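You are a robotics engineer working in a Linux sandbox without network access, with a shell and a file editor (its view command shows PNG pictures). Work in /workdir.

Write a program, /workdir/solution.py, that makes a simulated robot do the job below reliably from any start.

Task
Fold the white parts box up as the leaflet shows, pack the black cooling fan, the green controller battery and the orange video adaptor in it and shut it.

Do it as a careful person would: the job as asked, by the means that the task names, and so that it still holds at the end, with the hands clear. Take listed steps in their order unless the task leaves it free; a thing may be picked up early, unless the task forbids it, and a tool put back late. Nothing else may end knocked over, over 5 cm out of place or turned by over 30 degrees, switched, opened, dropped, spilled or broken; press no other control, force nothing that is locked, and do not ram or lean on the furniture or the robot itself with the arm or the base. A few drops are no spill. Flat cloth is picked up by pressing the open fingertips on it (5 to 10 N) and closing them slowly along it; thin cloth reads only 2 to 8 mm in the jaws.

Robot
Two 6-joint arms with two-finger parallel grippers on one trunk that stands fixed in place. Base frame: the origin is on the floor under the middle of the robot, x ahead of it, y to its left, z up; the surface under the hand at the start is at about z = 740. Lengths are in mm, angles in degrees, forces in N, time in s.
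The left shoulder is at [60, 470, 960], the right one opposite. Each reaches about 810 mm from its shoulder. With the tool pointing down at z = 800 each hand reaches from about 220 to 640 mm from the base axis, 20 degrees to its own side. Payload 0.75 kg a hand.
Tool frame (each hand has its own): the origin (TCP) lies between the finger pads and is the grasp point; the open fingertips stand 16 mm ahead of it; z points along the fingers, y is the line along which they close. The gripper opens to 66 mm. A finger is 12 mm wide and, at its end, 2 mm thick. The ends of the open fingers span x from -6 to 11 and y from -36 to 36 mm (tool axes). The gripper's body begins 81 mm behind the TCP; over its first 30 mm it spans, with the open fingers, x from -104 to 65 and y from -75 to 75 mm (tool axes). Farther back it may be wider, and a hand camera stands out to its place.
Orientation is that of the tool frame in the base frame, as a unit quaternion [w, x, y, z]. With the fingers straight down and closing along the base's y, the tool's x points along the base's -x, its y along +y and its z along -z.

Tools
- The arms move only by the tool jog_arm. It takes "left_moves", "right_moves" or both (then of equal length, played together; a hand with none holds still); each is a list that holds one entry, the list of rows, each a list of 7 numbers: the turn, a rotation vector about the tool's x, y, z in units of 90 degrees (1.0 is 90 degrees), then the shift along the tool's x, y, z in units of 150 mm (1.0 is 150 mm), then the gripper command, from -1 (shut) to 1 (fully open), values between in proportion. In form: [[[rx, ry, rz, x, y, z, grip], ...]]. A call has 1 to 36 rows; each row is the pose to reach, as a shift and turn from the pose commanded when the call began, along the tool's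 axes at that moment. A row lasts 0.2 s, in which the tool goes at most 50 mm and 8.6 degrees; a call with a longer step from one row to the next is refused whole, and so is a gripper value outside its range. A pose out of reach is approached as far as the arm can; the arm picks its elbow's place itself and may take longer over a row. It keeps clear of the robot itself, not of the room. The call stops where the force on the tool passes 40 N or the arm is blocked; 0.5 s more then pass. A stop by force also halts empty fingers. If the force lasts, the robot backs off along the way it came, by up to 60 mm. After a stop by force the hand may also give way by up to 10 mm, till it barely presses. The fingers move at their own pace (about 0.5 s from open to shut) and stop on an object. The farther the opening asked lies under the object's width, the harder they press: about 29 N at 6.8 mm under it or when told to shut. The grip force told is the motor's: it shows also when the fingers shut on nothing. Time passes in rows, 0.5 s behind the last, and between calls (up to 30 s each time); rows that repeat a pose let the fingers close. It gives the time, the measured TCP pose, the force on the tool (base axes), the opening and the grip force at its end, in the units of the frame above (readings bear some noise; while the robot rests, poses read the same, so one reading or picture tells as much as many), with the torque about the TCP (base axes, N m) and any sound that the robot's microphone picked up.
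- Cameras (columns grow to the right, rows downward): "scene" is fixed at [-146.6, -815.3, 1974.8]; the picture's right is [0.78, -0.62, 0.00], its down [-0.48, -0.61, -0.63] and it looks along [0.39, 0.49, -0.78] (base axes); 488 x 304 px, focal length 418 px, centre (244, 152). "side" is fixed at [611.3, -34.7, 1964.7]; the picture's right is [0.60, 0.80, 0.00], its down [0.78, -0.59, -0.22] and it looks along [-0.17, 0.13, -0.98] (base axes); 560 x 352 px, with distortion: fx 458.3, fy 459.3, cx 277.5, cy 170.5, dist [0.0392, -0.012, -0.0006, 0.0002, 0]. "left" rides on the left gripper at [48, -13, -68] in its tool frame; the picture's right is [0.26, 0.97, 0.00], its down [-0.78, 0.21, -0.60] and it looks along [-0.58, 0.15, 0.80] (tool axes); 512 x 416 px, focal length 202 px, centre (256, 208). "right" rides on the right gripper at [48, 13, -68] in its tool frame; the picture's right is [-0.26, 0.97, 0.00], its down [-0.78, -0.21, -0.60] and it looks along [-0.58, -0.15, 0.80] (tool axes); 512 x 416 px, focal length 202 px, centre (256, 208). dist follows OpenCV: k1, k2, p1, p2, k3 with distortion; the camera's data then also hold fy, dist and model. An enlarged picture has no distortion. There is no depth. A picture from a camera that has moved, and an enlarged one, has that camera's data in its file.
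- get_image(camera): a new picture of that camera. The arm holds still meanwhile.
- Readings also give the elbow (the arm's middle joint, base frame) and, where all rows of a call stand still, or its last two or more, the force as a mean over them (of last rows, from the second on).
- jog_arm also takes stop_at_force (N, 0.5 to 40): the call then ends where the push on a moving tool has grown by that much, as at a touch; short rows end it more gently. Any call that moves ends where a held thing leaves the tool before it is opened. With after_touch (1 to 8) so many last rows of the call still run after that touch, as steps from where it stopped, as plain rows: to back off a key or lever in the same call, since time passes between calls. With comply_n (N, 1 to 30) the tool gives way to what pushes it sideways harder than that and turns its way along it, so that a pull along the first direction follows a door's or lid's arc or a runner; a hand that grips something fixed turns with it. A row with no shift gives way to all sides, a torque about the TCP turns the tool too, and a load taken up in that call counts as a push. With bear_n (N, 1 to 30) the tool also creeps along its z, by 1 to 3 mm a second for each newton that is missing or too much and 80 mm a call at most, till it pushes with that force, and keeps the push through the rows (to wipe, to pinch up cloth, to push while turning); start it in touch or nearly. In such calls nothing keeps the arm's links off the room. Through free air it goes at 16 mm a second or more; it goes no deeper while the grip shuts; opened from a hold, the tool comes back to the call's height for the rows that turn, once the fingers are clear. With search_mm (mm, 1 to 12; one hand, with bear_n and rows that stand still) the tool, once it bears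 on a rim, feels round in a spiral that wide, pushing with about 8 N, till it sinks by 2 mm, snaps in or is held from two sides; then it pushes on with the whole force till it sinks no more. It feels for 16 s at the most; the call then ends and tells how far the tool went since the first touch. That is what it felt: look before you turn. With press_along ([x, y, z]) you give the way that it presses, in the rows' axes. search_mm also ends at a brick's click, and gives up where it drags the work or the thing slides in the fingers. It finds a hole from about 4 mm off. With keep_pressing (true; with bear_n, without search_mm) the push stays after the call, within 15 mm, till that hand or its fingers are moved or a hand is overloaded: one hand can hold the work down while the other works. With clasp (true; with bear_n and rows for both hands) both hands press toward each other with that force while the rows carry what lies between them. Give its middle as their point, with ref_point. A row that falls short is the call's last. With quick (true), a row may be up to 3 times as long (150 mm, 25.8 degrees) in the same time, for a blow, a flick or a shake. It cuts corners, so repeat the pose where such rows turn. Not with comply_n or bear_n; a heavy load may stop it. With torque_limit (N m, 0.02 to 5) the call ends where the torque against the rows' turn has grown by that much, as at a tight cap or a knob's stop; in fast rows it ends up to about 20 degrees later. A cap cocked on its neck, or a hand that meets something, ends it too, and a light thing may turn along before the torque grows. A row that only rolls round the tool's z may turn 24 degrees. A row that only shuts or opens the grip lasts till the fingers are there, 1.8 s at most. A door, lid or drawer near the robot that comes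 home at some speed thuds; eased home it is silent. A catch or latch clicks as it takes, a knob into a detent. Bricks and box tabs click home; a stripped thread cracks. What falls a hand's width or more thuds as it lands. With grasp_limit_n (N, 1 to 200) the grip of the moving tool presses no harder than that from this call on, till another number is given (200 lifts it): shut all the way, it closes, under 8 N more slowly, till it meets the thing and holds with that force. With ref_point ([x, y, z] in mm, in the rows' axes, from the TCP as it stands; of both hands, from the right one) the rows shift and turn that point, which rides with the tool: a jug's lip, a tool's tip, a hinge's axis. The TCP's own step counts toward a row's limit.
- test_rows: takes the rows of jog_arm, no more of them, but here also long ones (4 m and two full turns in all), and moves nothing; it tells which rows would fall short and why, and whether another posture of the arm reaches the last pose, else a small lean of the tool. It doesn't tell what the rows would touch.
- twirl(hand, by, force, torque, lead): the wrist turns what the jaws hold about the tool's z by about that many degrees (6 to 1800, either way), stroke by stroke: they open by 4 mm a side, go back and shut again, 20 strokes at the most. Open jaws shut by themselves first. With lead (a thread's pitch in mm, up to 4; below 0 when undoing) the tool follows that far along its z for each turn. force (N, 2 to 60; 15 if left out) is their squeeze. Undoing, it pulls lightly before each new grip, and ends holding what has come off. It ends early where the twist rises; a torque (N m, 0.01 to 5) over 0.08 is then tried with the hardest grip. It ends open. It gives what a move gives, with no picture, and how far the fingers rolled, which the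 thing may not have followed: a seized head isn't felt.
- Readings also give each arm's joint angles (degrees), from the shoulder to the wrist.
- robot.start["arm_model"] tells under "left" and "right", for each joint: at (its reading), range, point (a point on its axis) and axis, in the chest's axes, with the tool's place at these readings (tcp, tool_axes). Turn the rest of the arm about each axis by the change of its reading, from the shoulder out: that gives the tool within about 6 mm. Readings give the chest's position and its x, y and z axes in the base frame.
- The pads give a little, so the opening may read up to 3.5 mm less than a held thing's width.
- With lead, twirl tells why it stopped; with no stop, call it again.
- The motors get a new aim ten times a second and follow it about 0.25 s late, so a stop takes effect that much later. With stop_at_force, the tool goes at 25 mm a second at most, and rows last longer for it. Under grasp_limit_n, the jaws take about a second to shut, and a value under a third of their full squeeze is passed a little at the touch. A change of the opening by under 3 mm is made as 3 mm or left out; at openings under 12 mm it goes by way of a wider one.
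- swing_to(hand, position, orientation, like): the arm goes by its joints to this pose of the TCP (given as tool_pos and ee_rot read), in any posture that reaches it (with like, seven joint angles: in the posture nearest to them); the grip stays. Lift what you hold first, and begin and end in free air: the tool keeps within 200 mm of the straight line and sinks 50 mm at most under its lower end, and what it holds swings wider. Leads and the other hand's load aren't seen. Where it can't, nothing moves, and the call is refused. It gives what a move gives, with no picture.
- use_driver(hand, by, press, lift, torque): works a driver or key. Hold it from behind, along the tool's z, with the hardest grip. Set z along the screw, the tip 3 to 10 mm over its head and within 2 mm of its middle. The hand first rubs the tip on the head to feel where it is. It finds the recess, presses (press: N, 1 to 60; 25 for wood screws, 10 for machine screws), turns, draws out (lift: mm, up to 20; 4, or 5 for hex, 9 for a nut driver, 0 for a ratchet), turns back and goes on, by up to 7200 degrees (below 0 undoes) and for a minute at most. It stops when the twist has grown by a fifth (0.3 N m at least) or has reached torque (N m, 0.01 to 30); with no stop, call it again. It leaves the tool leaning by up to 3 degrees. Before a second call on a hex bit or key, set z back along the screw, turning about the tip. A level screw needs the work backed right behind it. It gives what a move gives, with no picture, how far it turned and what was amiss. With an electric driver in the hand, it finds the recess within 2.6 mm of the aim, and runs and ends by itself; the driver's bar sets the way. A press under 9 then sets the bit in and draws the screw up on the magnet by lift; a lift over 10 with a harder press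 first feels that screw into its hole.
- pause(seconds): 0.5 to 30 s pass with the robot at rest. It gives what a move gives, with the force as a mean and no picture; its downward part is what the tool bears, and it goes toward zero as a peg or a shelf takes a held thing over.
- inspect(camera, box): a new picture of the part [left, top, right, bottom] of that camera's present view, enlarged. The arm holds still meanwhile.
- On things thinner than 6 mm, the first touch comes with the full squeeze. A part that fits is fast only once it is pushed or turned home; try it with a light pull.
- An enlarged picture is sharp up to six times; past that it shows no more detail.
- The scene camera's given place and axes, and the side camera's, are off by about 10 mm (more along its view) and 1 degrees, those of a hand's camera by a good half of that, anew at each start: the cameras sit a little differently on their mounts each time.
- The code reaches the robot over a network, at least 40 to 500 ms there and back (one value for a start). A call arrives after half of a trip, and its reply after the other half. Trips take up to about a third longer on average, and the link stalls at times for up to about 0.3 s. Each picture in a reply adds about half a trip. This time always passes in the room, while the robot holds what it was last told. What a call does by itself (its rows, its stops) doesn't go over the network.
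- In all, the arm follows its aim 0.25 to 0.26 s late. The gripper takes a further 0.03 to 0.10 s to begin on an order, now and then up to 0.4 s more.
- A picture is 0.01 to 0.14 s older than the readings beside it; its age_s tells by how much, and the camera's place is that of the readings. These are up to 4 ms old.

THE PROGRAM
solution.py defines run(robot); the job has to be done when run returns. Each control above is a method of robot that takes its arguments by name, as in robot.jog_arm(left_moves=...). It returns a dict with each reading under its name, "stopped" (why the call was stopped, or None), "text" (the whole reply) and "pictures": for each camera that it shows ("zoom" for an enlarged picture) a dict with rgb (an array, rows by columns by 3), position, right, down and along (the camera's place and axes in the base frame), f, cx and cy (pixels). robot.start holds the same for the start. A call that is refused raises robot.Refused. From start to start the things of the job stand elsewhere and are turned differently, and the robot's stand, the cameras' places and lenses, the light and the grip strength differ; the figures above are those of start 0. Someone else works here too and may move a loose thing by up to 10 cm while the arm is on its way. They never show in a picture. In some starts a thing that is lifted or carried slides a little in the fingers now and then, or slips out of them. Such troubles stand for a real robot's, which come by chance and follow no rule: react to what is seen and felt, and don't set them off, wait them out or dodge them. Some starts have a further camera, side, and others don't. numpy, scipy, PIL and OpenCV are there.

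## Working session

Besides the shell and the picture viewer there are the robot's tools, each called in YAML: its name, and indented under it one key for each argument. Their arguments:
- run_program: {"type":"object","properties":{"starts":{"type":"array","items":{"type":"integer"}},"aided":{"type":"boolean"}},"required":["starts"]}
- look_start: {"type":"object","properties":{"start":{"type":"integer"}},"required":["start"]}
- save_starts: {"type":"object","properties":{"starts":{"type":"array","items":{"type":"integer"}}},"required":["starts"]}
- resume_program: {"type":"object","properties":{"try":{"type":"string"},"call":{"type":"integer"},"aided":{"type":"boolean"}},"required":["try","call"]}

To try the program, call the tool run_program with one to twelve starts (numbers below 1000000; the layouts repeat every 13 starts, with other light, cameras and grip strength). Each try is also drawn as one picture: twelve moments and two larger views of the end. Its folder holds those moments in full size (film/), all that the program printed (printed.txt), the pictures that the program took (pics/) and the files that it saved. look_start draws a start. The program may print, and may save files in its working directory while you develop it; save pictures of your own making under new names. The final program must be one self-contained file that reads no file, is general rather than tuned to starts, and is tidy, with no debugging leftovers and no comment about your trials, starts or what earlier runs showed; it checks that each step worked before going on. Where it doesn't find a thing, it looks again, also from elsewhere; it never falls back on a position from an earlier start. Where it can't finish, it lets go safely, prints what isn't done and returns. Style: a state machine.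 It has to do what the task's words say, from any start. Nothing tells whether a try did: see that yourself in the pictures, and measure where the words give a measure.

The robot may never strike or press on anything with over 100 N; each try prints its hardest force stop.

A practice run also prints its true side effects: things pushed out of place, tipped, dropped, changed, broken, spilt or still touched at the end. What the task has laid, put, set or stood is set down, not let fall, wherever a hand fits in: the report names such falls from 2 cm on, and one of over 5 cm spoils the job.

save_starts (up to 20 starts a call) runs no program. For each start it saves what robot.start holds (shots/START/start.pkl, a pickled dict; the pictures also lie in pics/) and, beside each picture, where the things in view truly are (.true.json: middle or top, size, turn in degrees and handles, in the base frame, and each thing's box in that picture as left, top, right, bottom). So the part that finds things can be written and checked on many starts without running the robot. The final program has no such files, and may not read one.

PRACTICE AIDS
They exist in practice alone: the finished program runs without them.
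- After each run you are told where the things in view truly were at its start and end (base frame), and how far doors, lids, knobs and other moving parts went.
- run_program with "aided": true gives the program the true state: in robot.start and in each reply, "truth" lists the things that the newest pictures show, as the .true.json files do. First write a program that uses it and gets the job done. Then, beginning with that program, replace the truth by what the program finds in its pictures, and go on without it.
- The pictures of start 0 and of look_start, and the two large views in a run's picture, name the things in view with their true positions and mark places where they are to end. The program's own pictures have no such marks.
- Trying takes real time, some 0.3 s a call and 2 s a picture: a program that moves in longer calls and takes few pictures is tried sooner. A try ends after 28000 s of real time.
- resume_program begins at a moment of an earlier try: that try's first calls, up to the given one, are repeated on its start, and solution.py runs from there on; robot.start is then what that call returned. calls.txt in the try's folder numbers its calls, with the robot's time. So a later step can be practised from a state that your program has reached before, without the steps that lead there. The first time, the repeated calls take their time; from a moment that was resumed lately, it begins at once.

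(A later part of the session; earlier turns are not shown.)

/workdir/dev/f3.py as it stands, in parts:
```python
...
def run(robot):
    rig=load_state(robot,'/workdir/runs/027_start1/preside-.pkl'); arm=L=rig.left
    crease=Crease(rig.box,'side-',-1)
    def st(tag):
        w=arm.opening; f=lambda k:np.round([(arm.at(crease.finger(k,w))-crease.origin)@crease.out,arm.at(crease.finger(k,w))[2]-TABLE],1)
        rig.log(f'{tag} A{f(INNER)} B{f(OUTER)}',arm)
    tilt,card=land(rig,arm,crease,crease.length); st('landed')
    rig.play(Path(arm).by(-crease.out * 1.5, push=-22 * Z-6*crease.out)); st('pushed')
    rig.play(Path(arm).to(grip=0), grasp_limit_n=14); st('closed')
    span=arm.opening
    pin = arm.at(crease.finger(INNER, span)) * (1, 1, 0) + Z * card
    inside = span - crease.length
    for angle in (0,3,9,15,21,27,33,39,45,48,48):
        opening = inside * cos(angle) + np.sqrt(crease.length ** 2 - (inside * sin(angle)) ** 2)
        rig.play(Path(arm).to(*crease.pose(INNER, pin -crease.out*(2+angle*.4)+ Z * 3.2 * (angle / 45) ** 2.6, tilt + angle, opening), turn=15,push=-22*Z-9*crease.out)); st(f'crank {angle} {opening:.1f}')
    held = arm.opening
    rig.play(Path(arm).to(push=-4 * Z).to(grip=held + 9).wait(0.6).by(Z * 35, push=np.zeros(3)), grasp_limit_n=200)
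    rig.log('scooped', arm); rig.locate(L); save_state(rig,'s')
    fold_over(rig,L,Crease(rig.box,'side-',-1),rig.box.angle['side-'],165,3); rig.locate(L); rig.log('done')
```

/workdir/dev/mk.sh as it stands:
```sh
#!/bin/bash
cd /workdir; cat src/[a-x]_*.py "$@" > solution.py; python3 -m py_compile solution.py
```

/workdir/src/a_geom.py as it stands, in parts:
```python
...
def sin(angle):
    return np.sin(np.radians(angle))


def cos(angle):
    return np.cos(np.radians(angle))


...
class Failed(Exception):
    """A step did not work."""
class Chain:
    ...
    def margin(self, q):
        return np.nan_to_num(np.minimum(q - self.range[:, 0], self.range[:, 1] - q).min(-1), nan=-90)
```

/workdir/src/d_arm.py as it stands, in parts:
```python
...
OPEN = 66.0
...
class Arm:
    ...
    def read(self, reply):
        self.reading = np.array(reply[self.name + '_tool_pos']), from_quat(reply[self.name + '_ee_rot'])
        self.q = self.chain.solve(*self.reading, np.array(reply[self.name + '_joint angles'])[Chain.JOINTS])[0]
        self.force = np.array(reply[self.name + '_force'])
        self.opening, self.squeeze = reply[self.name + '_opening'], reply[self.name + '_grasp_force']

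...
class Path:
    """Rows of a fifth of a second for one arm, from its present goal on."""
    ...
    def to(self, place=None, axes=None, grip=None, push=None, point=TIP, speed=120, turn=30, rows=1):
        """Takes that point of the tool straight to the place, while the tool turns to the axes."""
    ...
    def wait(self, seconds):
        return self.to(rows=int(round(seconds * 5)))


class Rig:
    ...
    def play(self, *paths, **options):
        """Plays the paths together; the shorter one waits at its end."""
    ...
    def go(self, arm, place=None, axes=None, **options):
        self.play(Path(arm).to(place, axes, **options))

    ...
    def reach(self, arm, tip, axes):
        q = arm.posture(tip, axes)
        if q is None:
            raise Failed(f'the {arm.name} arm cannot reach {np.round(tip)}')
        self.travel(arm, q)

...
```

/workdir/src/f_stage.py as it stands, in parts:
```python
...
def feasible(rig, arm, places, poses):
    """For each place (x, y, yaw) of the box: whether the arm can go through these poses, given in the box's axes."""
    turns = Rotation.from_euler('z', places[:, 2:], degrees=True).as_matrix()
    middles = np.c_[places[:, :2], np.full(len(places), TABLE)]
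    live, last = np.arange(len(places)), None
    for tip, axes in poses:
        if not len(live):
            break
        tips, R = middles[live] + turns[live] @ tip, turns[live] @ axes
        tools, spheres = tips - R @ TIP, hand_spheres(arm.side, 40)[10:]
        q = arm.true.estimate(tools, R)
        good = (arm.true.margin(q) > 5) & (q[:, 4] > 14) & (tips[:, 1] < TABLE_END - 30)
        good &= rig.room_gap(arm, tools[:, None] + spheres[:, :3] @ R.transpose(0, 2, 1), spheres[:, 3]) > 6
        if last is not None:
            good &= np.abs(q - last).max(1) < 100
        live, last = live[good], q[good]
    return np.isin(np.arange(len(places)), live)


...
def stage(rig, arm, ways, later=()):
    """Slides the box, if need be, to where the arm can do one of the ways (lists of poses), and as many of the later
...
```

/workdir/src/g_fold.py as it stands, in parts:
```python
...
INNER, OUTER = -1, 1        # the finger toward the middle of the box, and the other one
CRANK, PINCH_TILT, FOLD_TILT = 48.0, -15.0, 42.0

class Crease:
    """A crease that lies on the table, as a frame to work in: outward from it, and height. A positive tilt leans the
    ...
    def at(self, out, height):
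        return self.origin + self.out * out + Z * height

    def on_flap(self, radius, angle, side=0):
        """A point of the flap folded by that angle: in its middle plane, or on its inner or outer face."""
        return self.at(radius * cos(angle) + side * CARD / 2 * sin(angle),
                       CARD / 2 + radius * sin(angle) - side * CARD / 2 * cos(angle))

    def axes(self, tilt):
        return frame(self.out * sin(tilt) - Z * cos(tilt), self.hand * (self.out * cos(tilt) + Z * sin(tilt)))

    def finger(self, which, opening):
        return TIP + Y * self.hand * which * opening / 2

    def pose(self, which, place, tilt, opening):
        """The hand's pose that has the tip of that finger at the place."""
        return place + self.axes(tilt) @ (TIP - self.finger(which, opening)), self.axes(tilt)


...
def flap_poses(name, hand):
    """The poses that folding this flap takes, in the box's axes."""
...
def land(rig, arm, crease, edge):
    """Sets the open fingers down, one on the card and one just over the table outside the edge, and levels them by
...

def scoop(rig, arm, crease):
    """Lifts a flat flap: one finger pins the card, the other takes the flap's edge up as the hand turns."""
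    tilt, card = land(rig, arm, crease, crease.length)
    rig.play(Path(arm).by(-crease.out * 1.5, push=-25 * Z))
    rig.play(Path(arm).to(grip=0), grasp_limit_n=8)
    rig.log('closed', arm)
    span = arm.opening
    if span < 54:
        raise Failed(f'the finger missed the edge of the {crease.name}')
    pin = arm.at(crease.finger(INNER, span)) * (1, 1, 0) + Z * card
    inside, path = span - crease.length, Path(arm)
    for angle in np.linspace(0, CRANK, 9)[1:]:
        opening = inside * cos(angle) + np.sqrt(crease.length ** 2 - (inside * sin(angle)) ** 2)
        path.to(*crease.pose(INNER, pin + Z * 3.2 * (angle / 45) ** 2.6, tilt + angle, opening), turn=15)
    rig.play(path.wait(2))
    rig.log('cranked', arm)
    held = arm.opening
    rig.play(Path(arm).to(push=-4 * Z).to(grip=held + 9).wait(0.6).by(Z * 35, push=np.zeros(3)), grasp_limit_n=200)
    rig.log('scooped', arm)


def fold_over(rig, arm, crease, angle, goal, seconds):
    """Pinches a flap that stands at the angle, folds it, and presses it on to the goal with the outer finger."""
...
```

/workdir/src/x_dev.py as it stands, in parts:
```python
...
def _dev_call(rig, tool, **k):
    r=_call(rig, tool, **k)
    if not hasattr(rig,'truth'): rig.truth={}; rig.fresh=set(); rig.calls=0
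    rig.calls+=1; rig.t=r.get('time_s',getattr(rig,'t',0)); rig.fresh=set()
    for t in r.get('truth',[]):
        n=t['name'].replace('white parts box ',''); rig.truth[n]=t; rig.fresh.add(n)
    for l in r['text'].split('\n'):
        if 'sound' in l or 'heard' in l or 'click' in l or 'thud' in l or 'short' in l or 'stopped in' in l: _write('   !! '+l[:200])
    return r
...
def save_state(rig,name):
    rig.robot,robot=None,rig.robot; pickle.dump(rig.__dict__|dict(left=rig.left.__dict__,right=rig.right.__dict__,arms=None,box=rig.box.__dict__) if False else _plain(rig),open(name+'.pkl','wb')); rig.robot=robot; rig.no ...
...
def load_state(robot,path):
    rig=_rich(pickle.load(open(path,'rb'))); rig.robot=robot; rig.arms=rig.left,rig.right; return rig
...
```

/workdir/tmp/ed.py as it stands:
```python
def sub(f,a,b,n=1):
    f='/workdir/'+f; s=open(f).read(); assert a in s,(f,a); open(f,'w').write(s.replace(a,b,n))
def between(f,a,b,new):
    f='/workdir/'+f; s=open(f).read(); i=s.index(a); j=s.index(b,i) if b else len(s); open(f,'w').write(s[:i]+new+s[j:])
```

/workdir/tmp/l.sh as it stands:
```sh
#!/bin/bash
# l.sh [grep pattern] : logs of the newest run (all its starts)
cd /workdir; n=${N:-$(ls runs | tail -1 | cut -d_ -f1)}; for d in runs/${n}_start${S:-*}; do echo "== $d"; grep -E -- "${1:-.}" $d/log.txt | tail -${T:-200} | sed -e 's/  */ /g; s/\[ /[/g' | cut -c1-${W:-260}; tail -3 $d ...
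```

```bash
cd /workdir; tmp/l.sh
```

```text
== runs/030_start1
190s level -1.1 -0.9 gap 0.5
191s level -1.1 -0.9 gap 0.3
191s #76 landed A[-15.9 1.8] B[50.2 -0.9]: [400, 136, 741] 8 | l e[-2.3 0.6 0.1] F[3 -6 8] w66.1 g0.1
192s #77 pushed A[-18.7 1.6] B[47.3 -1.2]: [403, 136, 741] 8 | l e[-1. 1.1 -0.2] F[-14 5 17] w66.1 g0.1
198s #78 closed A[-23.8 1.7] B[35.1 -1.1]: [408, 140, 741] 9 | l e[7.3 4.1 -0.1] F[-6 1 15] w59.0 g13.5
199s #79 crank 0 59.0 A[-34.6 1.7] B[19.6 -0.9]: [423, 147, 741] 10 side-=2 | l e[10.4 6.1 -0.2] F[-8 3 13] w54.2 g11.8
200s #80 crank 3 59.0 A[-34.8 1.8] B[19. 2.4]: [423, 147, 741] 10 side-=6 | l e[9.6 6.1 0. ] F[-6 1 16] w53.8 g14.1
201s #81 crank 9 58.8 A[-35.7 1.7] B[17.5 7.9]: [424, 148, 741] 10 side-=13 | l e[8.2 5.8 -0.4] F[-10 4 14] w53.6 g12.8
203s #82 crank 15 58.3 A[-35.5 2.1] B[-10.3 8. ]: [427, 156, 741] 10 | l e[17.7 14.7 -3.3] F[-4 3 4] w25.9 g0.1
204s #83 crank 21 57.7 A[-26.3 3.1] B[-26.3 3.1]: [423, 156, 742] 9 | l e[16.9 19.9 -8.3] F[-6 5 4] w0.0 g23.2
206s #84 crank 27 56.9 A[-30.3 7.8] B[-30.3 7.8]: [423, 156, 742] 9 | l e[17. 19.9 -6.7] F[-8 6 2] w0.0 g22.7
207s #85 crank 33 56.0 A[-34.9 11.4] B[-34.9 11.4]: [423, 156, 742] 9 | l e[17.5 19.5 -6.1] F[-9 7 3] w0.0 g22.3
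208s #86 crank 39 54.8 A[-39.4 14.2] B[-39.4 14.2]: [423, 156, 742] 9 | l e[17.5 20.1 -6.2] F[-10 6 3] w0.0 g22.8
209s #87 crank 45 53.6 A[-43.2 17.5] B[-43.2 17.5]: [423, 156, 742] 9 | l e[16.8 18.7 -5.7] F[-11 8 4] w0.0 g22.6
210s #88 crank 48 52.9 A[-45.8 19.4] B[-45.8 19.4]: [423, 156, 742] 9 | l e[17.1 17.8 -5.1] F[-12 7 4] w0.0 g22.7
211s #89 crank 48 52.9 A[-45.9 19.1] B[-45.9 19.1]: [423, 156, 742] 9 | l e[17.2 17.7 -5.4] F[-11 7 5] w0.0 g22.7
213s #90 scooped: [423, 156, 742] 9 | l e[-0.5 -1.7 3.5] F[11 -8 -5] w10.1 g0.0
213s saved s after call 92
221s #94 pinched: [423, 156, 742] 9 | l e[0.7 -1.7 2. ] F[-1 0 -7] w0.0 g22.5
224s #95 folded: [423, 156, 742] 9 | l e[-0.1 -3.1 3.2] F[-11 7 3] w0.0 g22.8
227s #96 turned back: [423, 156, 742] 9 | l e[-1.2 -2.3 1.8] F[9 -8 -5] w40.0 g0.0
229s #97 pressed: [423, 156, 742] 9 | l e[-0.2 -2. 1.6] F[-5 5 4] w40.0 g0.0
235s #99 released: [423, 156, 742] 9 | l e[-0.7 -2.4 0.8] F[8 -9 -3] w40.0 g0.1
235s #101 done: [423, 156, 742] 9 
```

```bash
cd /workdir; python3 - <<'E'
exec(open('/workdir/tmp/ed.py').read())
f='dev/f3.py'
sub(f,"push=-22 * Z-6*crease.out)); st('pushed')","push=-20 * Z)); st('pushed')")
sub(f,"grasp_limit_n=14","grasp_limit_n=11")
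sub(f,"pin -crease.out*(2+angle*.4)+","pin -crease.out*(1+angle*.05)+"); sub(f,"push=-22*Z-9*crease.out","push=-32*Z")
sub(f,"(0,3,9,15,21,27,33,39,45,48,48)","(0,6,8,9,10,11,12,13,14,15,16,18,20,24,30,38,48)")
sub(f,"st(f'crank {angle} {opening:.1f}')","st(f'crank {angle} {opening:.1f} {rig.truth[\"left side\"][\"now\"]}')\n        if arm.opening<42: return")
E
dev/mk.sh dev/f3.py
```

```text
(no output)
```

resume_program:
  try: "027_start1"
  call: 69
  aided: true

```text
start 1: the program ran to its end; ended at 217 s after 25 calls; force stops 0; side effects: none; picture: runs/031_start1/film.png
truly, at the start (base frame, mm): white parts box middle [445.0, 85.0, 741.0], turned 8.0 degrees; black cooling fan middle [330.0, -191.0, 748.0], turned -58.0 degrees; white parts box inside top [445.0, 86.0, 743.0], turned 8.0 degrees; green controller battery middle [455.0, -177.0, 748.0], turned 96.0 degrees; orange video adaptor middle [597.0, -122.0, 748.0], turned -104.0 degrees; white parts box left side middle [337.0, 69.0, 741.0], turned to 0.0 degrees (shut 90.0, open 0.0); white parts box left back ear middle [323.0, 167.0, 741.0], turned to 0.0 degrees (shut 90.0, open 0.0); white parts box left front ear middle [351.0, -32.0, 741.0], turned to -0.0 degrees (shut 90.0, open 0.0); white parts box back wall middle [431.0, 183.0, 741.0], turned to -0.0 degrees (shut 90.0, open 0.0); white parts box front wall middle [459.0, -14.0, 741.0], turned to -0.0 degrees (shut 90.0, open 0.0); white parts box wall top middle [463.0, -39.0, 741.0], turned to -0.0 degrees (shut 90.0, open 0.0); white parts box left lid wing middle [319.0, 265.0, 741.0], turned to 0.0 degrees (shut 90.0, open 0.0); white parts box inner wall middle [466.0, -65.0, 741.0], turned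 to 0.0 degrees (shut 90.0, open 0.0); white parts box lid middle [418.0, 276.0, 741.0], turned to 0.0 degrees (shut 90.0, open 0.0); white parts box right side middle [553.0, 100.0, 741.0], turned to 0.0 degrees (shut 90.0, open 0.0); white parts box right back ear middle [539.0, 198.0, 741.0], turned to 0.0 degrees (shut 90.0, open 0.0)
truly, at the end (base frame, mm): white parts box middle [385.0, 136.0, 741.0], turned 7.0 degrees; black cooling fan middle [330.0, -191.0, 748.0], turned -58.0 degrees; white parts box inside top [384.0, 137.0, 743.0], turned 7.0 degrees; green controller battery middle [455.0, -177.0, 748.0], turned 96.0 degrees; orange video adaptor middle [597.0, -122.0, 748.0], turned -104.0 degrees; white parts box left side middle [277.0, 122.0, 747.0], turned to 13.3 degrees (shut 90.0, open 0.0); white parts box left back ear middle [265.0, 220.0, 747.0], turned to 0.2 degrees (shut 90.0, open 0.0); white parts box left front ear middle [290.0, 21.0, 747.0], turned to -0.0 degrees (shut 90.0, open 0.0); white parts box front wall middle [397.0, 37.0, 742.0], turned to -0.0 degrees (shut 90.0, open 0.0); white parts box back wall middle [372.0, 234.0, 741.0], turned to 0.0 degrees (shut 90.0, open 0.0); white parts box wall top middle [401.0, 12.0, 742.0], turned to 0.0 degrees (shut 90.0, open 0.0); white parts box inner wall middle [404.0, -14.0, 742.0], turned to -0.0 degrees (shut 90.0, open 0.0); white parts box right side middle [493.0, 150.0, 742.0], turned to 0.2 degrees (shut 90.0, open 0.0); white parts box left lid wing middle [261.0, 318.0, 742.0], turned to 0.1 degrees (shut 90.0, open 0.0); white parts box right back ear middle [480.0, 247.0, 742.0], turned to 0.3 degrees (shut 90.0, open 0.0); white parts box right front ear middle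 [506.0, 49.0, 742.0], turned to -0.0 degrees (shut 90.0, open 0.0)
truly, parts that move: white parts box left side turns from 90 (shut) to 0 (open) degrees: 0 at the start, 0 to 32.4 on the way, 13.3 at the end; white parts box left back ear turns from 90 (shut) to 0 (open) degrees: 0 at the start, 0 to 0.3 on the way, 0.2 at the end; white parts box left front ear turns from 90 (shut) to 0 (open) degrees: -0 at the start, -0 to -0 on the way, -0 at the end; white parts box back wall turns from 90 (shut) to 0 (open) degrees: -0 at the start, -0 to 0.2 on the way, 0 at the end; white parts box front wall turns from 90 (shut) to 0 (open) degrees: -0 at the start, -0 to -0 on the way, -0 at the end; white parts box wall top turns from 90 (shut) to 0 (open) degrees: -0 at the start, -0 to -0 on the way, 0 at the end; white parts box left lid wing turns from 90 (shut) to 0 (open) degrees: 0 at the start, 0 to 0.1 on the way, 0.1 at the end; white parts box inner wall turns from 90 (shut) to 0 (open) degrees: 0 at the start, 0 to 0 on the way, -0 at the end
```

```bash
cd /workdir; tmp/l.sh
```

```text
== runs/031_start1
190s level -1.1 -0.9 gap 0.7
191s level -1.1 -0.9 gap 0.1
191s #76 landed A[-15.8 1.8] B[50. -1.1]: [400, 136, 741] 8 | l e[-2.2 0.6 0.1] F[3 -7 8] w65.9 g0.1
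192s #77 pushed A[-15.9 1.8] B[49.9 -1.1]: [400, 136, 741] 8 | l e[-3.6 0.3 0.1] F[-8 8 18] w65.9 g0.0
197s #78 closed A[-13.9 1.8] B[45.8 -1.2]: [398, 134, 741] 8 | l e[-2.5 -0.1 -0. ] F[-2 4 19] w59.8 g9.0
199s #79 crank 0 59.8 0.1 A[-13.1 1.9] B[45.7 -1.1]: [398, 134, 741] 8 | l e[-1.4 0.7 -0.1] F[5 -8 28] w58.9 g8.3
200s #80 crank 6 59.7 8.7 A[-13.1 1.8] B[45.2 5.6]: [398, 134, 741] 8 side-=9 | l e[-1.5 0.4 0.1] F[-6 7 30] w58.5 g8.9
201s #81 crank 8 59.6 11.2 A[-12.7 1.7] B[45.3 7.5]: [398, 134, 741] 8 side-=11 | l e[-2. 0.2 -0. ] F[-8 11 28] w58.3 g8.7
202s #82 crank 9 59.5 12.6 A[-13. 1.7] B[44.7 8.5]: [398, 134, 741] 8 side-=13 | l e[-1.6 -0. -0.1] F[-6 8 29] w58.1 g8.4
203s #83 crank 10 59.5 13.4 A[-13. 1.7] B[44.7 9.1]: [398, 134, 741] 8 | l e[-1.7 -0.1 -0.3] F[-8 11 28] w58.1 g8.8
204s #84 crank 11 59.4 15.0 A[-13.1 1.8] B[44.3 10.5]: [398, 134, 741] 8 side-=15 | l e[-1.6 -0. -0.1] F[-8 10 28] w58.0 g8.6
206s #85 crank 12 59.4 16.2 A[-13. 1.7] B[44.2 11.4]: [399, 134, 741] 8 | l e[-1.8 -0.1 -0.2] F[-7 10 28] w58.0 g8.5
206s #86 crank 13 59.3 17.5 A[-12.8 2. ] B[44.1 12.7]: [399, 134, 741] 8 side-=18 | l e[-2. -0.3 0.1] F[-7 8 26] w57.8 g8.6
207s #87 crank 14 59.2 18.7 A[-12.8 2. ] B[43.8 13.7]: [399, 134, 741] 8 | l e[-2.1 -0.3 -0. ] F[-8 8 27] w57.8 g8.3
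208s #88 crank 15 59.1 20.0 A[-12.8 2. ] B[43.4 14.7]: [399, 134, 741] 8 side-=20 | l e[-2. -0.5 0. ] F[-6 7 26] w57.6 g8.8
210s #89 crank 16 59.0 21.5 A[-12.8 2. ] B[42.9 15.8]: [399, 134, 741] 8 side-=22 | l e[-2. -0.6 0. ] F[-6 6 26] w57.4 g8.8
211s #90 crank 18 58.8 24.1 A[-12.8 2.1] B[42.2 17.7]: [399, 134, 741] 8 side-=24 | l e[-2.1 -0.5 -0. ] F[-8 9 27] w57.1 g8.7
212s #91 crank 20 58.6 26.9 A[-12.5 2.2] B[41.5 19.9]: [399, 134, 741] 8 side-=27 | l e[-2.4 -0.5 0.1] F[-7 8 27] w56.9 g9.2
213s #92 crank 24 58.0 32.4 A[-12.5 2.4] B[39.5 23.8]: [399, 134, 741] 8 side-=32 | l e[-2.4 -0.7 0.1] F[-4 4 24] w56.2 g9.1
215s #93 crank 30 57.1 13.3 A[-9.9 2.6] B[27.5 22.8]: [396, 134, 741] 8 side-=13 | l e[0.2 0. -3.3] F[-1 2 18] w42.5 g0.0
217s #94 crank 38 55.5 13.3 A[5.9 4.3] B[11.5 8.5]: [385, 136, 741] 7 | l e[-3.5 4.8 -13.5] F[-3 4 3] w7.0 g0.1
```

```bash
cd /workdir; python3 - <<'E'
exec(open('/workdir/tmp/ed.py').read())
g='src/g_fold.py'
sub(g,"= 48.0, -15.0, 42.0","= 42.0, -15.0, 42.0")
between(g,"def scoop(","    rig.play(path.wait(2))",'''def scoop(rig, arm, crease, angle):
    """Lifts a flap that lies at the angle: one finger pins the card, the other takes the flap's edge up as the hand
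    turns."""
    length, depth = crease.length, crease.length * sin(angle)
    tilt, card = land(rig, arm, crease, length * cos(angle))
    rig.play(Path(arm).to(push=-31 * Z))
    rig.play(Path(arm).to(grip=0), grasp_limit_n=14)
    rig.log('closed', arm)
    span = arm.opening
    inside, path = span - length * cos(angle), Path(arm)
    if inside < 6:
        raise Failed(f'the finger missed the edge of the {crease.name}')
    pin = arm.at(crease.finger(INNER, span)) * (1, 1, 0) + Z * card - crease.out * 1.5
    for now in np.arange(angle, 100, 3):
        out, up = inside + length * cos(now), length * sin(now)
        turn = np.degrees(np.arctan2(up, out) - np.arcsin(depth / np.hypot(out, up)))
        if turn > CRANK + 1:
            break
        opening = np.sqrt(out ** 2 + up ** 2 - depth ** 2)
        path.to(*crease.pose(INNER, pin + Z * 3.2 * (max(turn, 0) / 45) ** 2.6, tilt + turn, opening), rows=2)
''')
sub('src/f_stage.py',"(arm.true.margin(q) > 5) & (q[:, 4] > 14)","(arm.true.margin(q) > 5) & (q[:, 4] > 14) & (np.abs(q[:, 5]) < 162)")
E
cat > dev/f2.py <<'E'
def which(robot): return {4:'1',5:'2'}[int(robot.start['time_s']>150 and 4 or 5)]
@guarded
def run(robot):
    rig=load_state(robot,f'/workdir/runs/027_start{which(robot)}/cal.pkl'); L=rig.left
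    names=sorted(('side+','side-'),key=lambda n:Crease(rig.box,n).origin[0])
    for i,name in enumerate(names):
        for attempt in range(4):
            hand=(1,-1)[stage(rig,L,[flap_poses(name,h) for h in(1,-1)],[[flap_poses(n,h) for h in(1,-1)] for n in names[i+1:]])]
            rig.log(f'--- {name} staged {hand}')
            c=Crease(rig.box,name,hand); rig.reach(L,*c.pose(OUTER,c.at(c.length,70),0,OPEN)); rig.locate(L); save_state(rig,f'pre{name}{attempt}')
            a=rig.box.angle[name]; c=Crease(rig.box,name,hand)
            if a<24: scoop(rig,L,c,max(a,0)); rig.locate(L)
            else: fold_over(rig,L,c,a,165,3); rig.locate(L); rig.log('done'); break
    save_state(rig,'sides')
E
dev/mk.sh dev/f2.py
```

```text
(no output)
```

resume_program:
  try: "027_start1"
  call: 61
  aided: true

```text
start 1: the program ran to its end; ended at 237 s after 35 calls; force stops 1, the hardest at 40 N; side effects: none; picture: runs/032_start1/film.png
truly, at the start (base frame, mm): white parts box middle [445.0, 85.0, 741.0], turned 8.0 degrees; black cooling fan middle [330.0, -191.0, 748.0], turned -58.0 degrees; white parts box inside top [445.0, 86.0, 743.0], turned 8.0 degrees; green controller battery middle [455.0, -177.0, 748.0], turned 96.0 degrees; orange video adaptor middle [597.0, -122.0, 748.0], turned -104.0 degrees; white parts box left side middle [337.0, 69.0, 741.0], turned to 0.0 degrees (shut 90.0, open 0.0); white parts box left back ear middle [323.0, 167.0, 741.0], turned to 0.0 degrees (shut 90.0, open 0.0); white parts box left front ear middle [351.0, -32.0, 741.0], turned to -0.0 degrees (shut 90.0, open 0.0); white parts box back wall middle [431.0, 183.0, 741.0], turned to -0.0 degrees (shut 90.0, open 0.0); white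 parts box front wall middle [459.0, -14.0, 741.0], turned to -0.0 degrees (shut 90.0, open 0.0); white parts box wall top middle [463.0, -39.0, 741.0], turned to -0.0 degrees (shut 90.0, open 0.0); white parts box left lid wing middle [319.0, 265.0, 741.0], turned to 0.0 degrees (shut 90.0, open 0.0); white parts box inner wall middle [466.0, -65.0, 741.0], turned to 0.0 degrees (shut 90.0, open 0.0); white parts box lid middle [418.0, 276.0, 741.0], turned to 0.0 degrees (shut 90.0, open 0.0); white parts box right side middle [553.0, 100.0, 741.0], turned to 0.0 degrees (shut 90.0, open 0.0); white parts box right back ear middle [539.0, 198.0, 741.0], turned to 0.0 degrees (shut 90.0, open 0.0)
truly, at the end (base frame, mm): white parts box middle [386.0, 135.0, 742.0], turned 7.0 degrees; black cooling fan middle [330.0, -191.0, 748.0], turned -58.0 degrees; white parts box inside top [386.0, 136.0, 743.0], turned 7.0 degrees; green controller battery middle [455.0, -177.0, 748.0], turned 96.0 degrees; orange video adaptor middle [597.0, -122.0, 748.0], turned -104.0 degrees; white parts box left side middle [282.0, 121.0, 755.0], turned to 36.5 degrees (shut 90.0, open 0.0); white parts box left front ear middle [295.0, 20.0, 755.0], turned to -0.0 degrees (shut 90.0, open 0.0); white parts box left back ear middle [270.0, 219.0, 755.0], turned to 0.3 degrees (shut 90.0, open 0.0); white parts box front wall middle [399.0, 36.0, 742.0], turned to 0.8 degrees (shut 90.0, open 0.0); white parts box back wall middle [373.0, 233.0, 742.0], turned to 0.1 degrees (shut 90.0, open 0.0); white parts box wall top middle [402.0, 11.0, 742.0], turned to -0.1 degrees (shut 90.0, open 0.0); white parts box inner wall middle [405.0, -15.0, 742.0], turned to -0.0 degrees (shut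 90.0, open 0.0); white parts box left lid wing middle [262.0, 316.0, 742.0], turned to 0.1 degrees (shut 90.0, open 0.0); white parts box right side middle [494.0, 149.0, 742.0], turned to 0.2 degrees (shut 90.0, open 0.0); white parts box lid middle [361.0, 326.0, 742.0], turned to -0.1 degrees (shut 90.0, open 0.0); white parts box right front ear middle [507.0, 48.0, 742.0], turned to 0.2 degrees (shut 90.0, open 0.0)
truly, parts that move: white parts box left side turns from 90 (shut) to 0 (open) degrees: 0 at the start, 0 to 37.8 on the way, 36.5 at the end; white parts box left back ear turns from 90 (shut) to 0 (open) degrees: 0 at the start, 0 to 0.3 on the way, 0.3 at the end; white parts box left front ear turns from 90 (shut) to 0 (open) degrees: -0 at the start, -0 to -0 on the way, -0 at the end; white parts box back wall turns from 90 (shut) to 0 (open) degrees: -0 at the start, -0 to 0.2 on the way, 0.1 at the end; white parts box front wall turns from 90 (shut) to 0 (open) degrees: -0 at the start, -0 to 0.8 on the way, 0.8 at the end; white parts box wall top turns from 90 (shut) to 0 (open) degrees: -0 at the start, -0.1 to -0 on the way, -0.1 at the end; white parts box left lid wing turns from 90 (shut) to 0 (open) degrees: 0 at the start, 0 to 0.1 on the way, 0.1 at the end; white parts box inner wall turns from 90 (shut) to 0 (open) degrees: 0 at the start, 0 to 0 on the way, -0 at the end
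FAILED stopped in row 28 (left hand): the force on the tool passed its limit at 40 N (the readings are from after the stop); the commanded pose is now the measured one
```

```bash
cd /workdir; tmp/l.sh
```

```text
== runs/032_start1
178s #66 --- side- staged -1: [403, 134, 741] 9 
181s saved preside-0 after call 69
190s level -1.3 -1.1 gap 0.6
191s level -1.3 -1.1 gap 0.0
198s #78 closed: [399, 133, 741] 9 | l e[-3.4 1.8 0.2] F[4 -9 31] w59.6 g13.8
209s #80 cranked: [384, 134, 741] 7 side-=9 | l e[-8.2 4.5 -17.1] F[-8 7 3] w0.0 g22.9
212s #81 scooped: [384, 134, 741] 7 | l e[-2.3 -1.6 1.1] F[3 -5 -6] w10.1 g0.2
212s #83 --- side- staged -1: [384, 134, 741] 7 
214s saved preside-1 after call 86
223s level -1.4 -1.3 gap 0.8
224s level -1.4 -1.3 gap 0.4
231s #95 closed: [381, 134, 741] 7 | l e[-1.9 1. 0.6] F[2 -5 30] w59.6 g12.9
 !! stopped in row 28 (left hand): the force on the tool passed its limit at 40 N (the readings are from after the stop); the commanded pose is now the measured one
FAILED stopped in row 28 (left hand): the force on the tool passed its limit at 40 N (the readings are from after the stop); the commanded pose is now the measured one
```

```bash
cd /workdir; python3 - <<'E'
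exec(open('/workdir/tmp/ed.py').read())
g='src/g_fold.py'
sub(g,"push=-31 * Z","push=-24 * Z"); sub(g,"grasp_limit_n=14","grasp_limit_n=10")
sub('src/x_dev.py',"rig.calls+=1;","rig.calls+=1; rig.reply={k:r.get(k) for k in('left_torque','right_torque')};")
E
cat > dev/f3.py <<'E'
@guarded
def run(robot):
    rig=load_state(robot,'/workdir/runs/032_start1/preside-1.pkl'); arm=L=rig.left
    c=Crease(rig.box,'side-',-1); scoop(rig,L,c,rig.box.angle['side-']); rig.locate(L); save_state(rig,'s')
    c=Crease(rig.box,'side-',-1); play=rig.play; ax=np.cross(c.out,Z)
    def moment():
        return (np.array(rig.reply['left_torque'])+np.cross(arm.at(np.zeros(3))-arm.at(),arm.force)/1000)@ax
    def slow(path,**k):
        rows=path.rows
        for i in range(0,len(rows),3):
            path.rows=rows[i:i+3]; play(path,**k)
            rig.log(f'  tilt {np.degrees(np.arcsin(arm.axes[:,2]@c.out)):.0f} M {moment():.2f}',arm)
    rig.play=slow
    fold_over(rig,L,c,rig.box.angle['side-'],165,3); rig.play=play; rig.locate(L); rig.log('done'); save_state(rig,'d')
    rig.go(L,c.on_flap(26,75)+Z*55,c.axes(-15)); path=Path(arm)
    for now in np.linspace(75,132,8)[1:]: path.to(c.on_flap(26,now)+Z*55,c.axes(now-90))
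    slow(path)
E
dev/mk.sh dev/f3.py
```

```text
(no output)
```

resume_program:
  try: "032_start1"
  call: 25
  aided: true

```text
start 1: the program ran to its end; ended at 80 s after 5 calls; force stops 0; side effects: none; picture: runs/033_start1/film.png
truly, at the start (base frame, mm): white parts box middle [445.0, 85.0, 741.0], turned 8.0 degrees; black cooling fan middle [330.0, -191.0, 748.0], turned -58.0 degrees; white parts box inside top [445.0, 86.0, 743.0], turned 8.0 degrees; green controller battery middle [455.0, -177.0, 748.0], turned 96.0 degrees; orange video adaptor middle [597.0, -122.0, 748.0], turned -104.0 degrees; white parts box left side middle [337.0, 69.0, 741.0], turned to 0.0 degrees (shut 90.0, open 0.0); white parts box left back ear middle [323.0, 167.0, 741.0], turned to 0.0 degrees (shut 90.0, open 0.0); white parts box left front ear middle [351.0, -32.0, 741.0], turned to -0.0 degrees (shut 90.0, open 0.0); white parts box back wall middle [431.0, 183.0, 741.0], turned to -0.0 degrees (shut 90.0, open 0.0); white parts box front wall middle [459.0, -14.0, 741.0], turned to -0.0 degrees (shut 90.0, open 0.0); white parts box wall top middle [463.0, -39.0, 741.0], turned to -0.0 degrees (shut 90.0, open 0.0); white parts box left lid wing middle [319.0, 265.0, 741.0], turned to 0.0 degrees (shut 90.0, open 0.0); white parts box inner wall middle [466.0, -65.0, 741.0], turned to 0.0 degrees (shut 90.0, open 0.0); white parts box lid middle [418.0, 276.0, 741.0], turned to 0.0 degrees (shut 90.0, open 0.0); white parts box right side middle [553.0, 100.0, 741.0], turned to 0.0 degrees (shut 90.0, open 0.0); white parts box right back ear middle [539.0, 198.0, 741.0], turned to 0.0 degrees (shut 90.0, open 0.0)
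truly, at the end (base frame, mm): white parts box middle [445.0, 85.0, 741.0], turned 8.0 degrees; black cooling fan middle [330.0, -191.0, 748.0], turned -58.0 degrees; white parts box inside top [445.0, 86.0, 743.0], turned 8.0 degrees; green controller battery middle [455.0, -177.0, 748.0], turned 96.0 degrees; orange video adaptor middle [597.0, -122.0, 748.0], turned -104.0 degrees; white parts box inner wall middle [466.0, -65.0, 741.0], turned to 0.0 degrees (shut 90.0, open 0.0); green test plug middle [415.0, -338.0, 745.0], turned 90.0 degrees; white parts box left front ear middle [351.0, -32.0, 741.0], turned to -0.0 degrees (shut 90.0, open 0.0); white parts box wall top middle [463.0, -39.0, 741.0], turned to -0.0 degrees (shut 90.0, open 0.0); white parts box front wall middle [459.0, -14.0, 741.0], turned to -0.0 degrees (shut 90.0, open 0.0); red test plug middle [445.0, -362.0, 745.0], turned 90.0 degrees; white parts box right front ear middle [567.0, -1.0, 741.0], turned to -0.0 degrees (shut 90.0, open 0.0); white parts box left side middle [337.0, 69.0, 741.0], turned to 0.0 degrees (shut 90.0, open 0.0); white parts box right side middle [553.0, 100.0, 741.0], turned to 0.0 degrees (shut 90.0, open 0.0); white parts box lid flap middle [405.0, 365.0, 741.0], turned to 0.0 degrees (shut 90.0, open 0.0); white parts box left back ear middle [323.0, 167.0, 741.0], turned to 0.0 degrees (shut 90.0, open 0.0)
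truly, parts that move: white parts box left side turns from 90 (shut) to 0 (open) degrees: 0 at the start, 0 to 0 on the way, 0 at the end; white parts box left back ear turns from 90 (shut) to 0 (open) degrees: 0 at the start, 0 to 0 on the way, 0 at the end; white parts box left front ear turns from 90 (shut) to 0 (open) degrees: -0 at the start, -0 to -0 on the way, -0 at the end; white parts box back wall turns from 90 (shut) to 0 (open) degrees: -0 at the start, -0 to -0 on the way, -0 at the end; white parts box front wall turns from 90 (shut) to 0 (open) degrees: -0 at the start, -0 to -0 on the way, -0 at the end; white parts box wall top turns from 90 (shut) to 0 (open) degrees: -0 at the start, -0 to -0 on the way, -0 at the end; white parts box left lid wing turns from 90 (shut) to 0 (open) degrees: 0 at the start, 0 to 0 on the way, 0 at the end; white parts box inner wall turns from 90 (shut) to 0 (open) degrees: 0 at the start, 0 to 0 on the way, 0 at the end
FAILED the left arm cannot reach [ 343.  124. 1082.] [  65.8   38.7  108.9 -137.5  127.8   51.1] 0.0027694606601471605
```

```bash
cd /workdir; tmp/l.sh; sed -n '1,2p;$p' runs/032_start1/calls.txt
```

```text
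== runs/033_start1
FAILED the left arm cannot reach [ 343.  124. 1082.] [  65.8   38.7  108.9 -137.5  127.8   51.1] 0.0027694606601471605
1 2.3 s jog_arm
2 5.4 s jog_arm
96 237.2 s jog_armgrep: runs/033_start1/log.txt: No such file or directory
```

resume_program:
  try: "032_start1"
  call: 86
  aided: true

```text
start 1: the program crashed; ended at 280 s after 41 calls; force stops 0; side effects: none; picture: runs/034_start1/film.png
truly, at the start (base frame, mm): white parts box middle [445.0, 85.0, 741.0], turned 8.0 degrees; black cooling fan middle [330.0, -191.0, 748.0], turned -58.0 degrees; white parts box inside top [445.0, 86.0, 743.0], turned 8.0 degrees; green controller battery middle [455.0, -177.0, 748.0], turned 96.0 degrees; orange video adaptor middle [597.0, -122.0, 748.0], turned -104.0 degrees; white parts box left side middle [337.0, 69.0, 741.0], turned to 0.0 degrees (shut 90.0, open 0.0); white parts box left back ear middle [323.0, 167.0, 741.0], turned to 0.0 degrees (shut 90.0, open 0.0); white parts box left front ear middle [351.0, -32.0, 741.0], turned to -0.0 degrees (shut 90.0, open 0.0); white parts box back wall middle [431.0, 183.0, 741.0], turned to -0.0 degrees (shut 90.0, open 0.0); white parts box front wall middle [459.0, -14.0, 741.0], turned to -0.0 degrees (shut 90.0, open 0.0); white parts box wall top middle [463.0, -39.0, 741.0], turned to -0.0 degrees (shut 90.0, open 0.0); white parts box left lid wing middle [319.0, 265.0, 741.0], turned to 0.0 degrees (shut 90.0, open 0.0); white parts box inner wall middle [466.0, -65.0, 741.0], turned to 0.0 degrees (shut 90.0, open 0.0); white parts box lid middle [418.0, 276.0, 741.0], turned to 0.0 degrees (shut 90.0, open 0.0); white parts box right side middle [553.0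, 100.0, 741.0], turned to 0.0 degrees (shut 90.0, open 0.0); white parts box right back ear middle [539.0, 198.0, 741.0], turned to 0.0 degrees (shut 90.0, open 0.0)
truly, at the end (base frame, mm): white parts box middle [436.0, 134.0, 742.0], turned 9.0 degrees; black cooling fan middle [330.0, -191.0, 748.0], turned -58.0 degrees; white parts box inside top [436.0, 136.0, 743.0], turned 9.0 degrees; green controller battery middle [455.0, -177.0, 748.0], turned 96.0 degrees; orange video adaptor middle [597.0, -122.0, 748.0], turned -104.0 degrees; white parts box left side middle [341.0, 118.0, 762.0], turned to 64.7 degrees (shut 90.0, open 0.0); white parts box left back ear middle [325.0, 216.0, 762.0], turned to 0.3 degrees (shut 90.0, open 0.0); white parts box left front ear middle [357.0, 18.0, 762.0], turned to -0.2 degrees (shut 90.0, open 0.0); white parts box back wall middle [420.0, 232.0, 742.0], turned to -0.0 degrees (shut 90.0, open 0.0); white parts box front wall middle [452.0, 36.0, 742.0], turned to 0.2 degrees (shut 90.0, open 0.0); white parts box wall top middle [456.0, 10.0, 742.0], turned to -0.0 degrees (shut 90.0, open 0.0); white parts box inner wall middle [460.0, -15.0, 742.0], turned to -0.0 degrees (shut 90.0, open 0.0); white parts box left lid wing middle [306.0, 312.0, 742.0], turned to 0.1 degrees (shut 90.0, open 0.0); white parts box lid middle [405.0, 325.0, 741.0], turned to 0.0 degrees (shut 90.0, open 0.0); white parts box right side middle [544.0, 152.0, 742.0], turned to 0.5 degrees (shut 90.0, open 0.0); white parts box right back ear middle [527.0, 249.0, 742.0], turned to 0.1 degrees (shut 90.0, open 0.0)
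truly, parts that move: white parts box left side turns from 90 (shut) to 0 (open) degrees: 0 at the start, 0 to 130.9 on the way, 64.7 at the end; white parts box left back ear turns from 90 (shut) to 0 (open) degrees: 0 at the start, 0 to 0.3 on the way, 0.3 at the end; white parts box left front ear turns from 90 (shut) to 0 (open) degrees: -0 at the start, -0.2 to -0 on the way, -0.2 at the end; white parts box back wall turns from 90 (shut) to 0 (open) degrees: -0 at the start, -0.1 to 0.2 on the way, -0 at the end; white parts box front wall turns from 90 (shut) to 0 (open) degrees: -0 at the start, -0 to 0.8 on the way, 0.2 at the end; white parts box wall top turns from 90 (shut) to 0 (open) degrees: -0 at the start, -0 to -0 on the way, -0 at the end; white parts box left lid wing turns from 90 (shut) to 0 (open) degrees: 0 at the start, 0 to 0.1 on the way, 0.1 at the end; white parts box inner wall turns from 90 (shut) to 0 (open) degrees: 0 at the start, 0 to 0 on the way, -0 at the end
Traceback (most recent call last):
  File "solution.py", line 1110, in run
    try: f(robot)
         ~^^^^^^^
  File "solution.py", line 1130, in run
    fold_over(rig,L,c,rig.box.angle['side-'],165,3); rig.play=play; rig.locate(L); rig.log('done'); save_state(rig,'d')
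                                                                                                    ~~~~~~~~~~^^^^^^^^^
  File "solution.py", line 1083, in save_state
    rig.robot,robot=None,rig.robot; pickle.dump(rig.__dict__|dict(left=rig.left.__dict__,right=rig.right.__dict__,arms=None,box=rig.box.__dict__) if False else _plain(rig),open(name+'.pkl','wb')); rig.robot=robot; rig.note('saved',name,'after call',rig.calls)
                                    ~~~~~~~~~~~^^^^^^^^^^^^^^^^^^^^^^^^^^^^^^^^^^^^^^^^^^^^^^^^^^^^^^^^^^^^^^^^^^^^^^^^^^^^^^^^^^^^^^^^^^^^^^^^^^^^^^^^^^^^^^^^^^^^^^^^^^^^^^^^^^^^^^^^^^^^^^^^^^^^
_pickle.PicklingError: Can't pickle <class '<run_path>.Rig'>: import of module '<run_path>' failed
```

```bash
cd /workdir; tmp/l.sh
```

```text
== runs/034_start1
222s level -1.1 -0.9 gap 0.7
224s level -1.1 -0.9 gap 0.1
230s #95 closed: [380, 133, 741] 7 | l e[-2.2 0.7 0.1] F[1 -4 19] w60.5 g8.5
242s #97 cranked: [386, 134, 741] 8 side-=50 | l e[-9.1 -3. -3.9] F[-10 8 12] w41.6 g8.2
245s #98 scooped: [394, 131, 741] 7 side-=24 | l e[1. -3.5 2.3] F[8 -8 -7] w50.4 g0.1
245s saved s after call 100
246s #101 tilt 24 M 0.35: [394, 131, 741] 7 | l e[0.3 -4.4 3. ] F[8 -10 -4] w50.4 g0.1
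248s #102 tilt 7 M 0.30: [394, 131, 741] 7 | l e[-0.8 -3.9 1.9] F[7 -10 -5] w47.3 g0.1
249s #103 tilt -9 M 0.19: [394, 131, 741] 7 | l e[0.8 -1.9 1.6] F[5 -10 -5] w47.3 g0.1
250s #104 tilt -15 M 0.07: [394, 131, 741] 7 | l e[1.6 -1. 2. ] F[-4 7 4] w47.3 g0.0
251s #105 tilt -15 M 0.03: [394, 131, 741] 7 | l e[1.4 -2.3 2.3] F[-3 7 3] w47.3 g0.0
253s #106 tilt -15 M 0.02: [401, 133, 741] 8 | l e[2. -1.7 2.7] F[2 -4 -7] w18.0 g0.4
254s #107 tilt -15 M -0.12: [406, 133, 743] 8 t1 side-=32 | l e[0.8 -3.5 2.3] F[-1 0 -6] w9.4 g4.4
256s #108 tilt -15 M -0.22: [409, 131, 742] 7 side-=49 | l e[1. -3.4 3.8] F[-1 2 -6] w5.2 g14.2
257s #109 tilt -15 M -0.34: [409, 131, 741] 7 side-=54 | l e[0.5 -3.8 3.6] F[-1 1 -6] w4.1 g29.1
258s #110 tilt -15 M -0.26: [409, 131, 741] 7 | l e[0.8 -3.8 3.8] F[-1 0 -5] w4.0 g29.0
258s #110 pinched: [409, 131, 741] 7 | l e[0.8 -3.8 3.8] F[-1 0 -5] w4.0 g29.0
259s #111 tilt -3 M -0.51: [410, 129, 741] 7 side-=66 | l e[1.6 -5.4 6.8] F[-7 8 9] w4.1 g28.7
261s #112 tilt 9 M -0.51: [411, 129, 741] 7 side-=75 | l e[1.8 -6. 9.4] F[-7 8 12] w4.3 g29.3
262s #113 tilt 21 M -0.47: [411, 129, 741] 7 side-=88 | l e[4.7 -5.7 12.7] F[-6 10 18] w4.3 g29.2
263s #114 tilt 33 M -0.56: [411, 129, 741] 7 side-=108 | l e[12.3 -4.9 13.8] F[-2 6 14] w3.4 g28.8
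264s #115 tilt 42 M -0.45: [393, 125, 741] 6 side-=131 | l e[5.2 -5.5 8.5] F[-6 6 7] w2.0 g28.4
264s #115 folded: [393, 125, 741] 6 | l e[5.2 -5.5 8.5] F[-6 6 7] w2.0 g28.4
266s #116 tilt 36 M 0.40: [418, 129, 741] 8 side-=96 | l e[0.2 -6.2 5.9] F[9 -7 -2] w18.5 g1.2
268s #117 tilt 18 M 0.41: [435, 134, 741] 9 side-=67 | l e[0.1 -5.4 3.4] F[9 -9 -5] w31.9 g0.2
269s #118 tilt 7 M 0.36: [436, 134, 741] 9 | l e[-0.3 -4.9 2.7] F[9 -9 -6] w40.1 g0.1
269s #118 turned back: [436, 134, 741] 9 | l e[-0.3 -4.9 2.7] F[9 -9 -6] w40.1 g0.1
270s #119 tilt 0 M 0.19: [436, 134, 741] 9 | l e[0.9 -3.3 1.7] F[-4 3 4] w40.1 g0.0
271s #120 tilt 0 M 0.16: [436, 134, 742] 9 | l e[0.4 -3.3 2.3] F[-5 6 5] w40.1 g0.1
271s #120 pressed: [436, 134, 742] 9 | l e[0.4 -3.3 2.3] F[-5 6 5] w40.1 g0.1
276s #122 tilt 11 M -0.34: [437, 134, 742] 9 | l e[1.5 -4.2 2.7] F[-7 7 2] w40.1 g0.1
278s #123 tilt 15 M 0.32: [437, 134, 742] 9 | l e[1.2 -3.7 3. ] F[9 -8 -6] w40.1 g0.0
279s #124 tilt 6 M 0.31: [436, 134, 742] 9 side-=65 | l e[1.1 -2.9 2.4] F[7 -9 -4] w40.1 g0.1
280s #125 tilt 1 M 0.32: [436, 134, 742] 9 | l e[1. -3. 2.2] F[8 -10 -3] w40.1 g0.0
280s #125 released: [436, 134, 742] 9 | l e[1. -3. 2.2] F[8 -10 -3] w40.1 g0.0
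280s #127 done: [436, 134, 742] 9 
    rig.robot,robot=None,rig.robot; pickle.dump(rig.__dict__|dict(left=rig.left.__dict__,right=rig.right.__dict__,arms=None,box=rig.box.__dict__) if False else _plain(rig),open(name+'.pkl','wb')); rig.robot=robot; rig.note('saved',name,'after call',rig.calls)
                                    ~~~~~~~~~~~^^^^^^^^^^^^^^^^^^^^^^^^^^^^^^^^^^^^^^^^^^^^^^^^^^^^^^^^^^^^^^^^^^^^^^^^^^^^^^^^^^^^^^^^^^^^^^^^^^^^^^^^^^^^^^^^^^^^^^^^^^^^^^^^^^^^^^^^^^^^^^^^^^^^
_pickle.PicklingError: Can't pickle <class '<run_path>.Rig'>: import of module '<run_path>' failed
```

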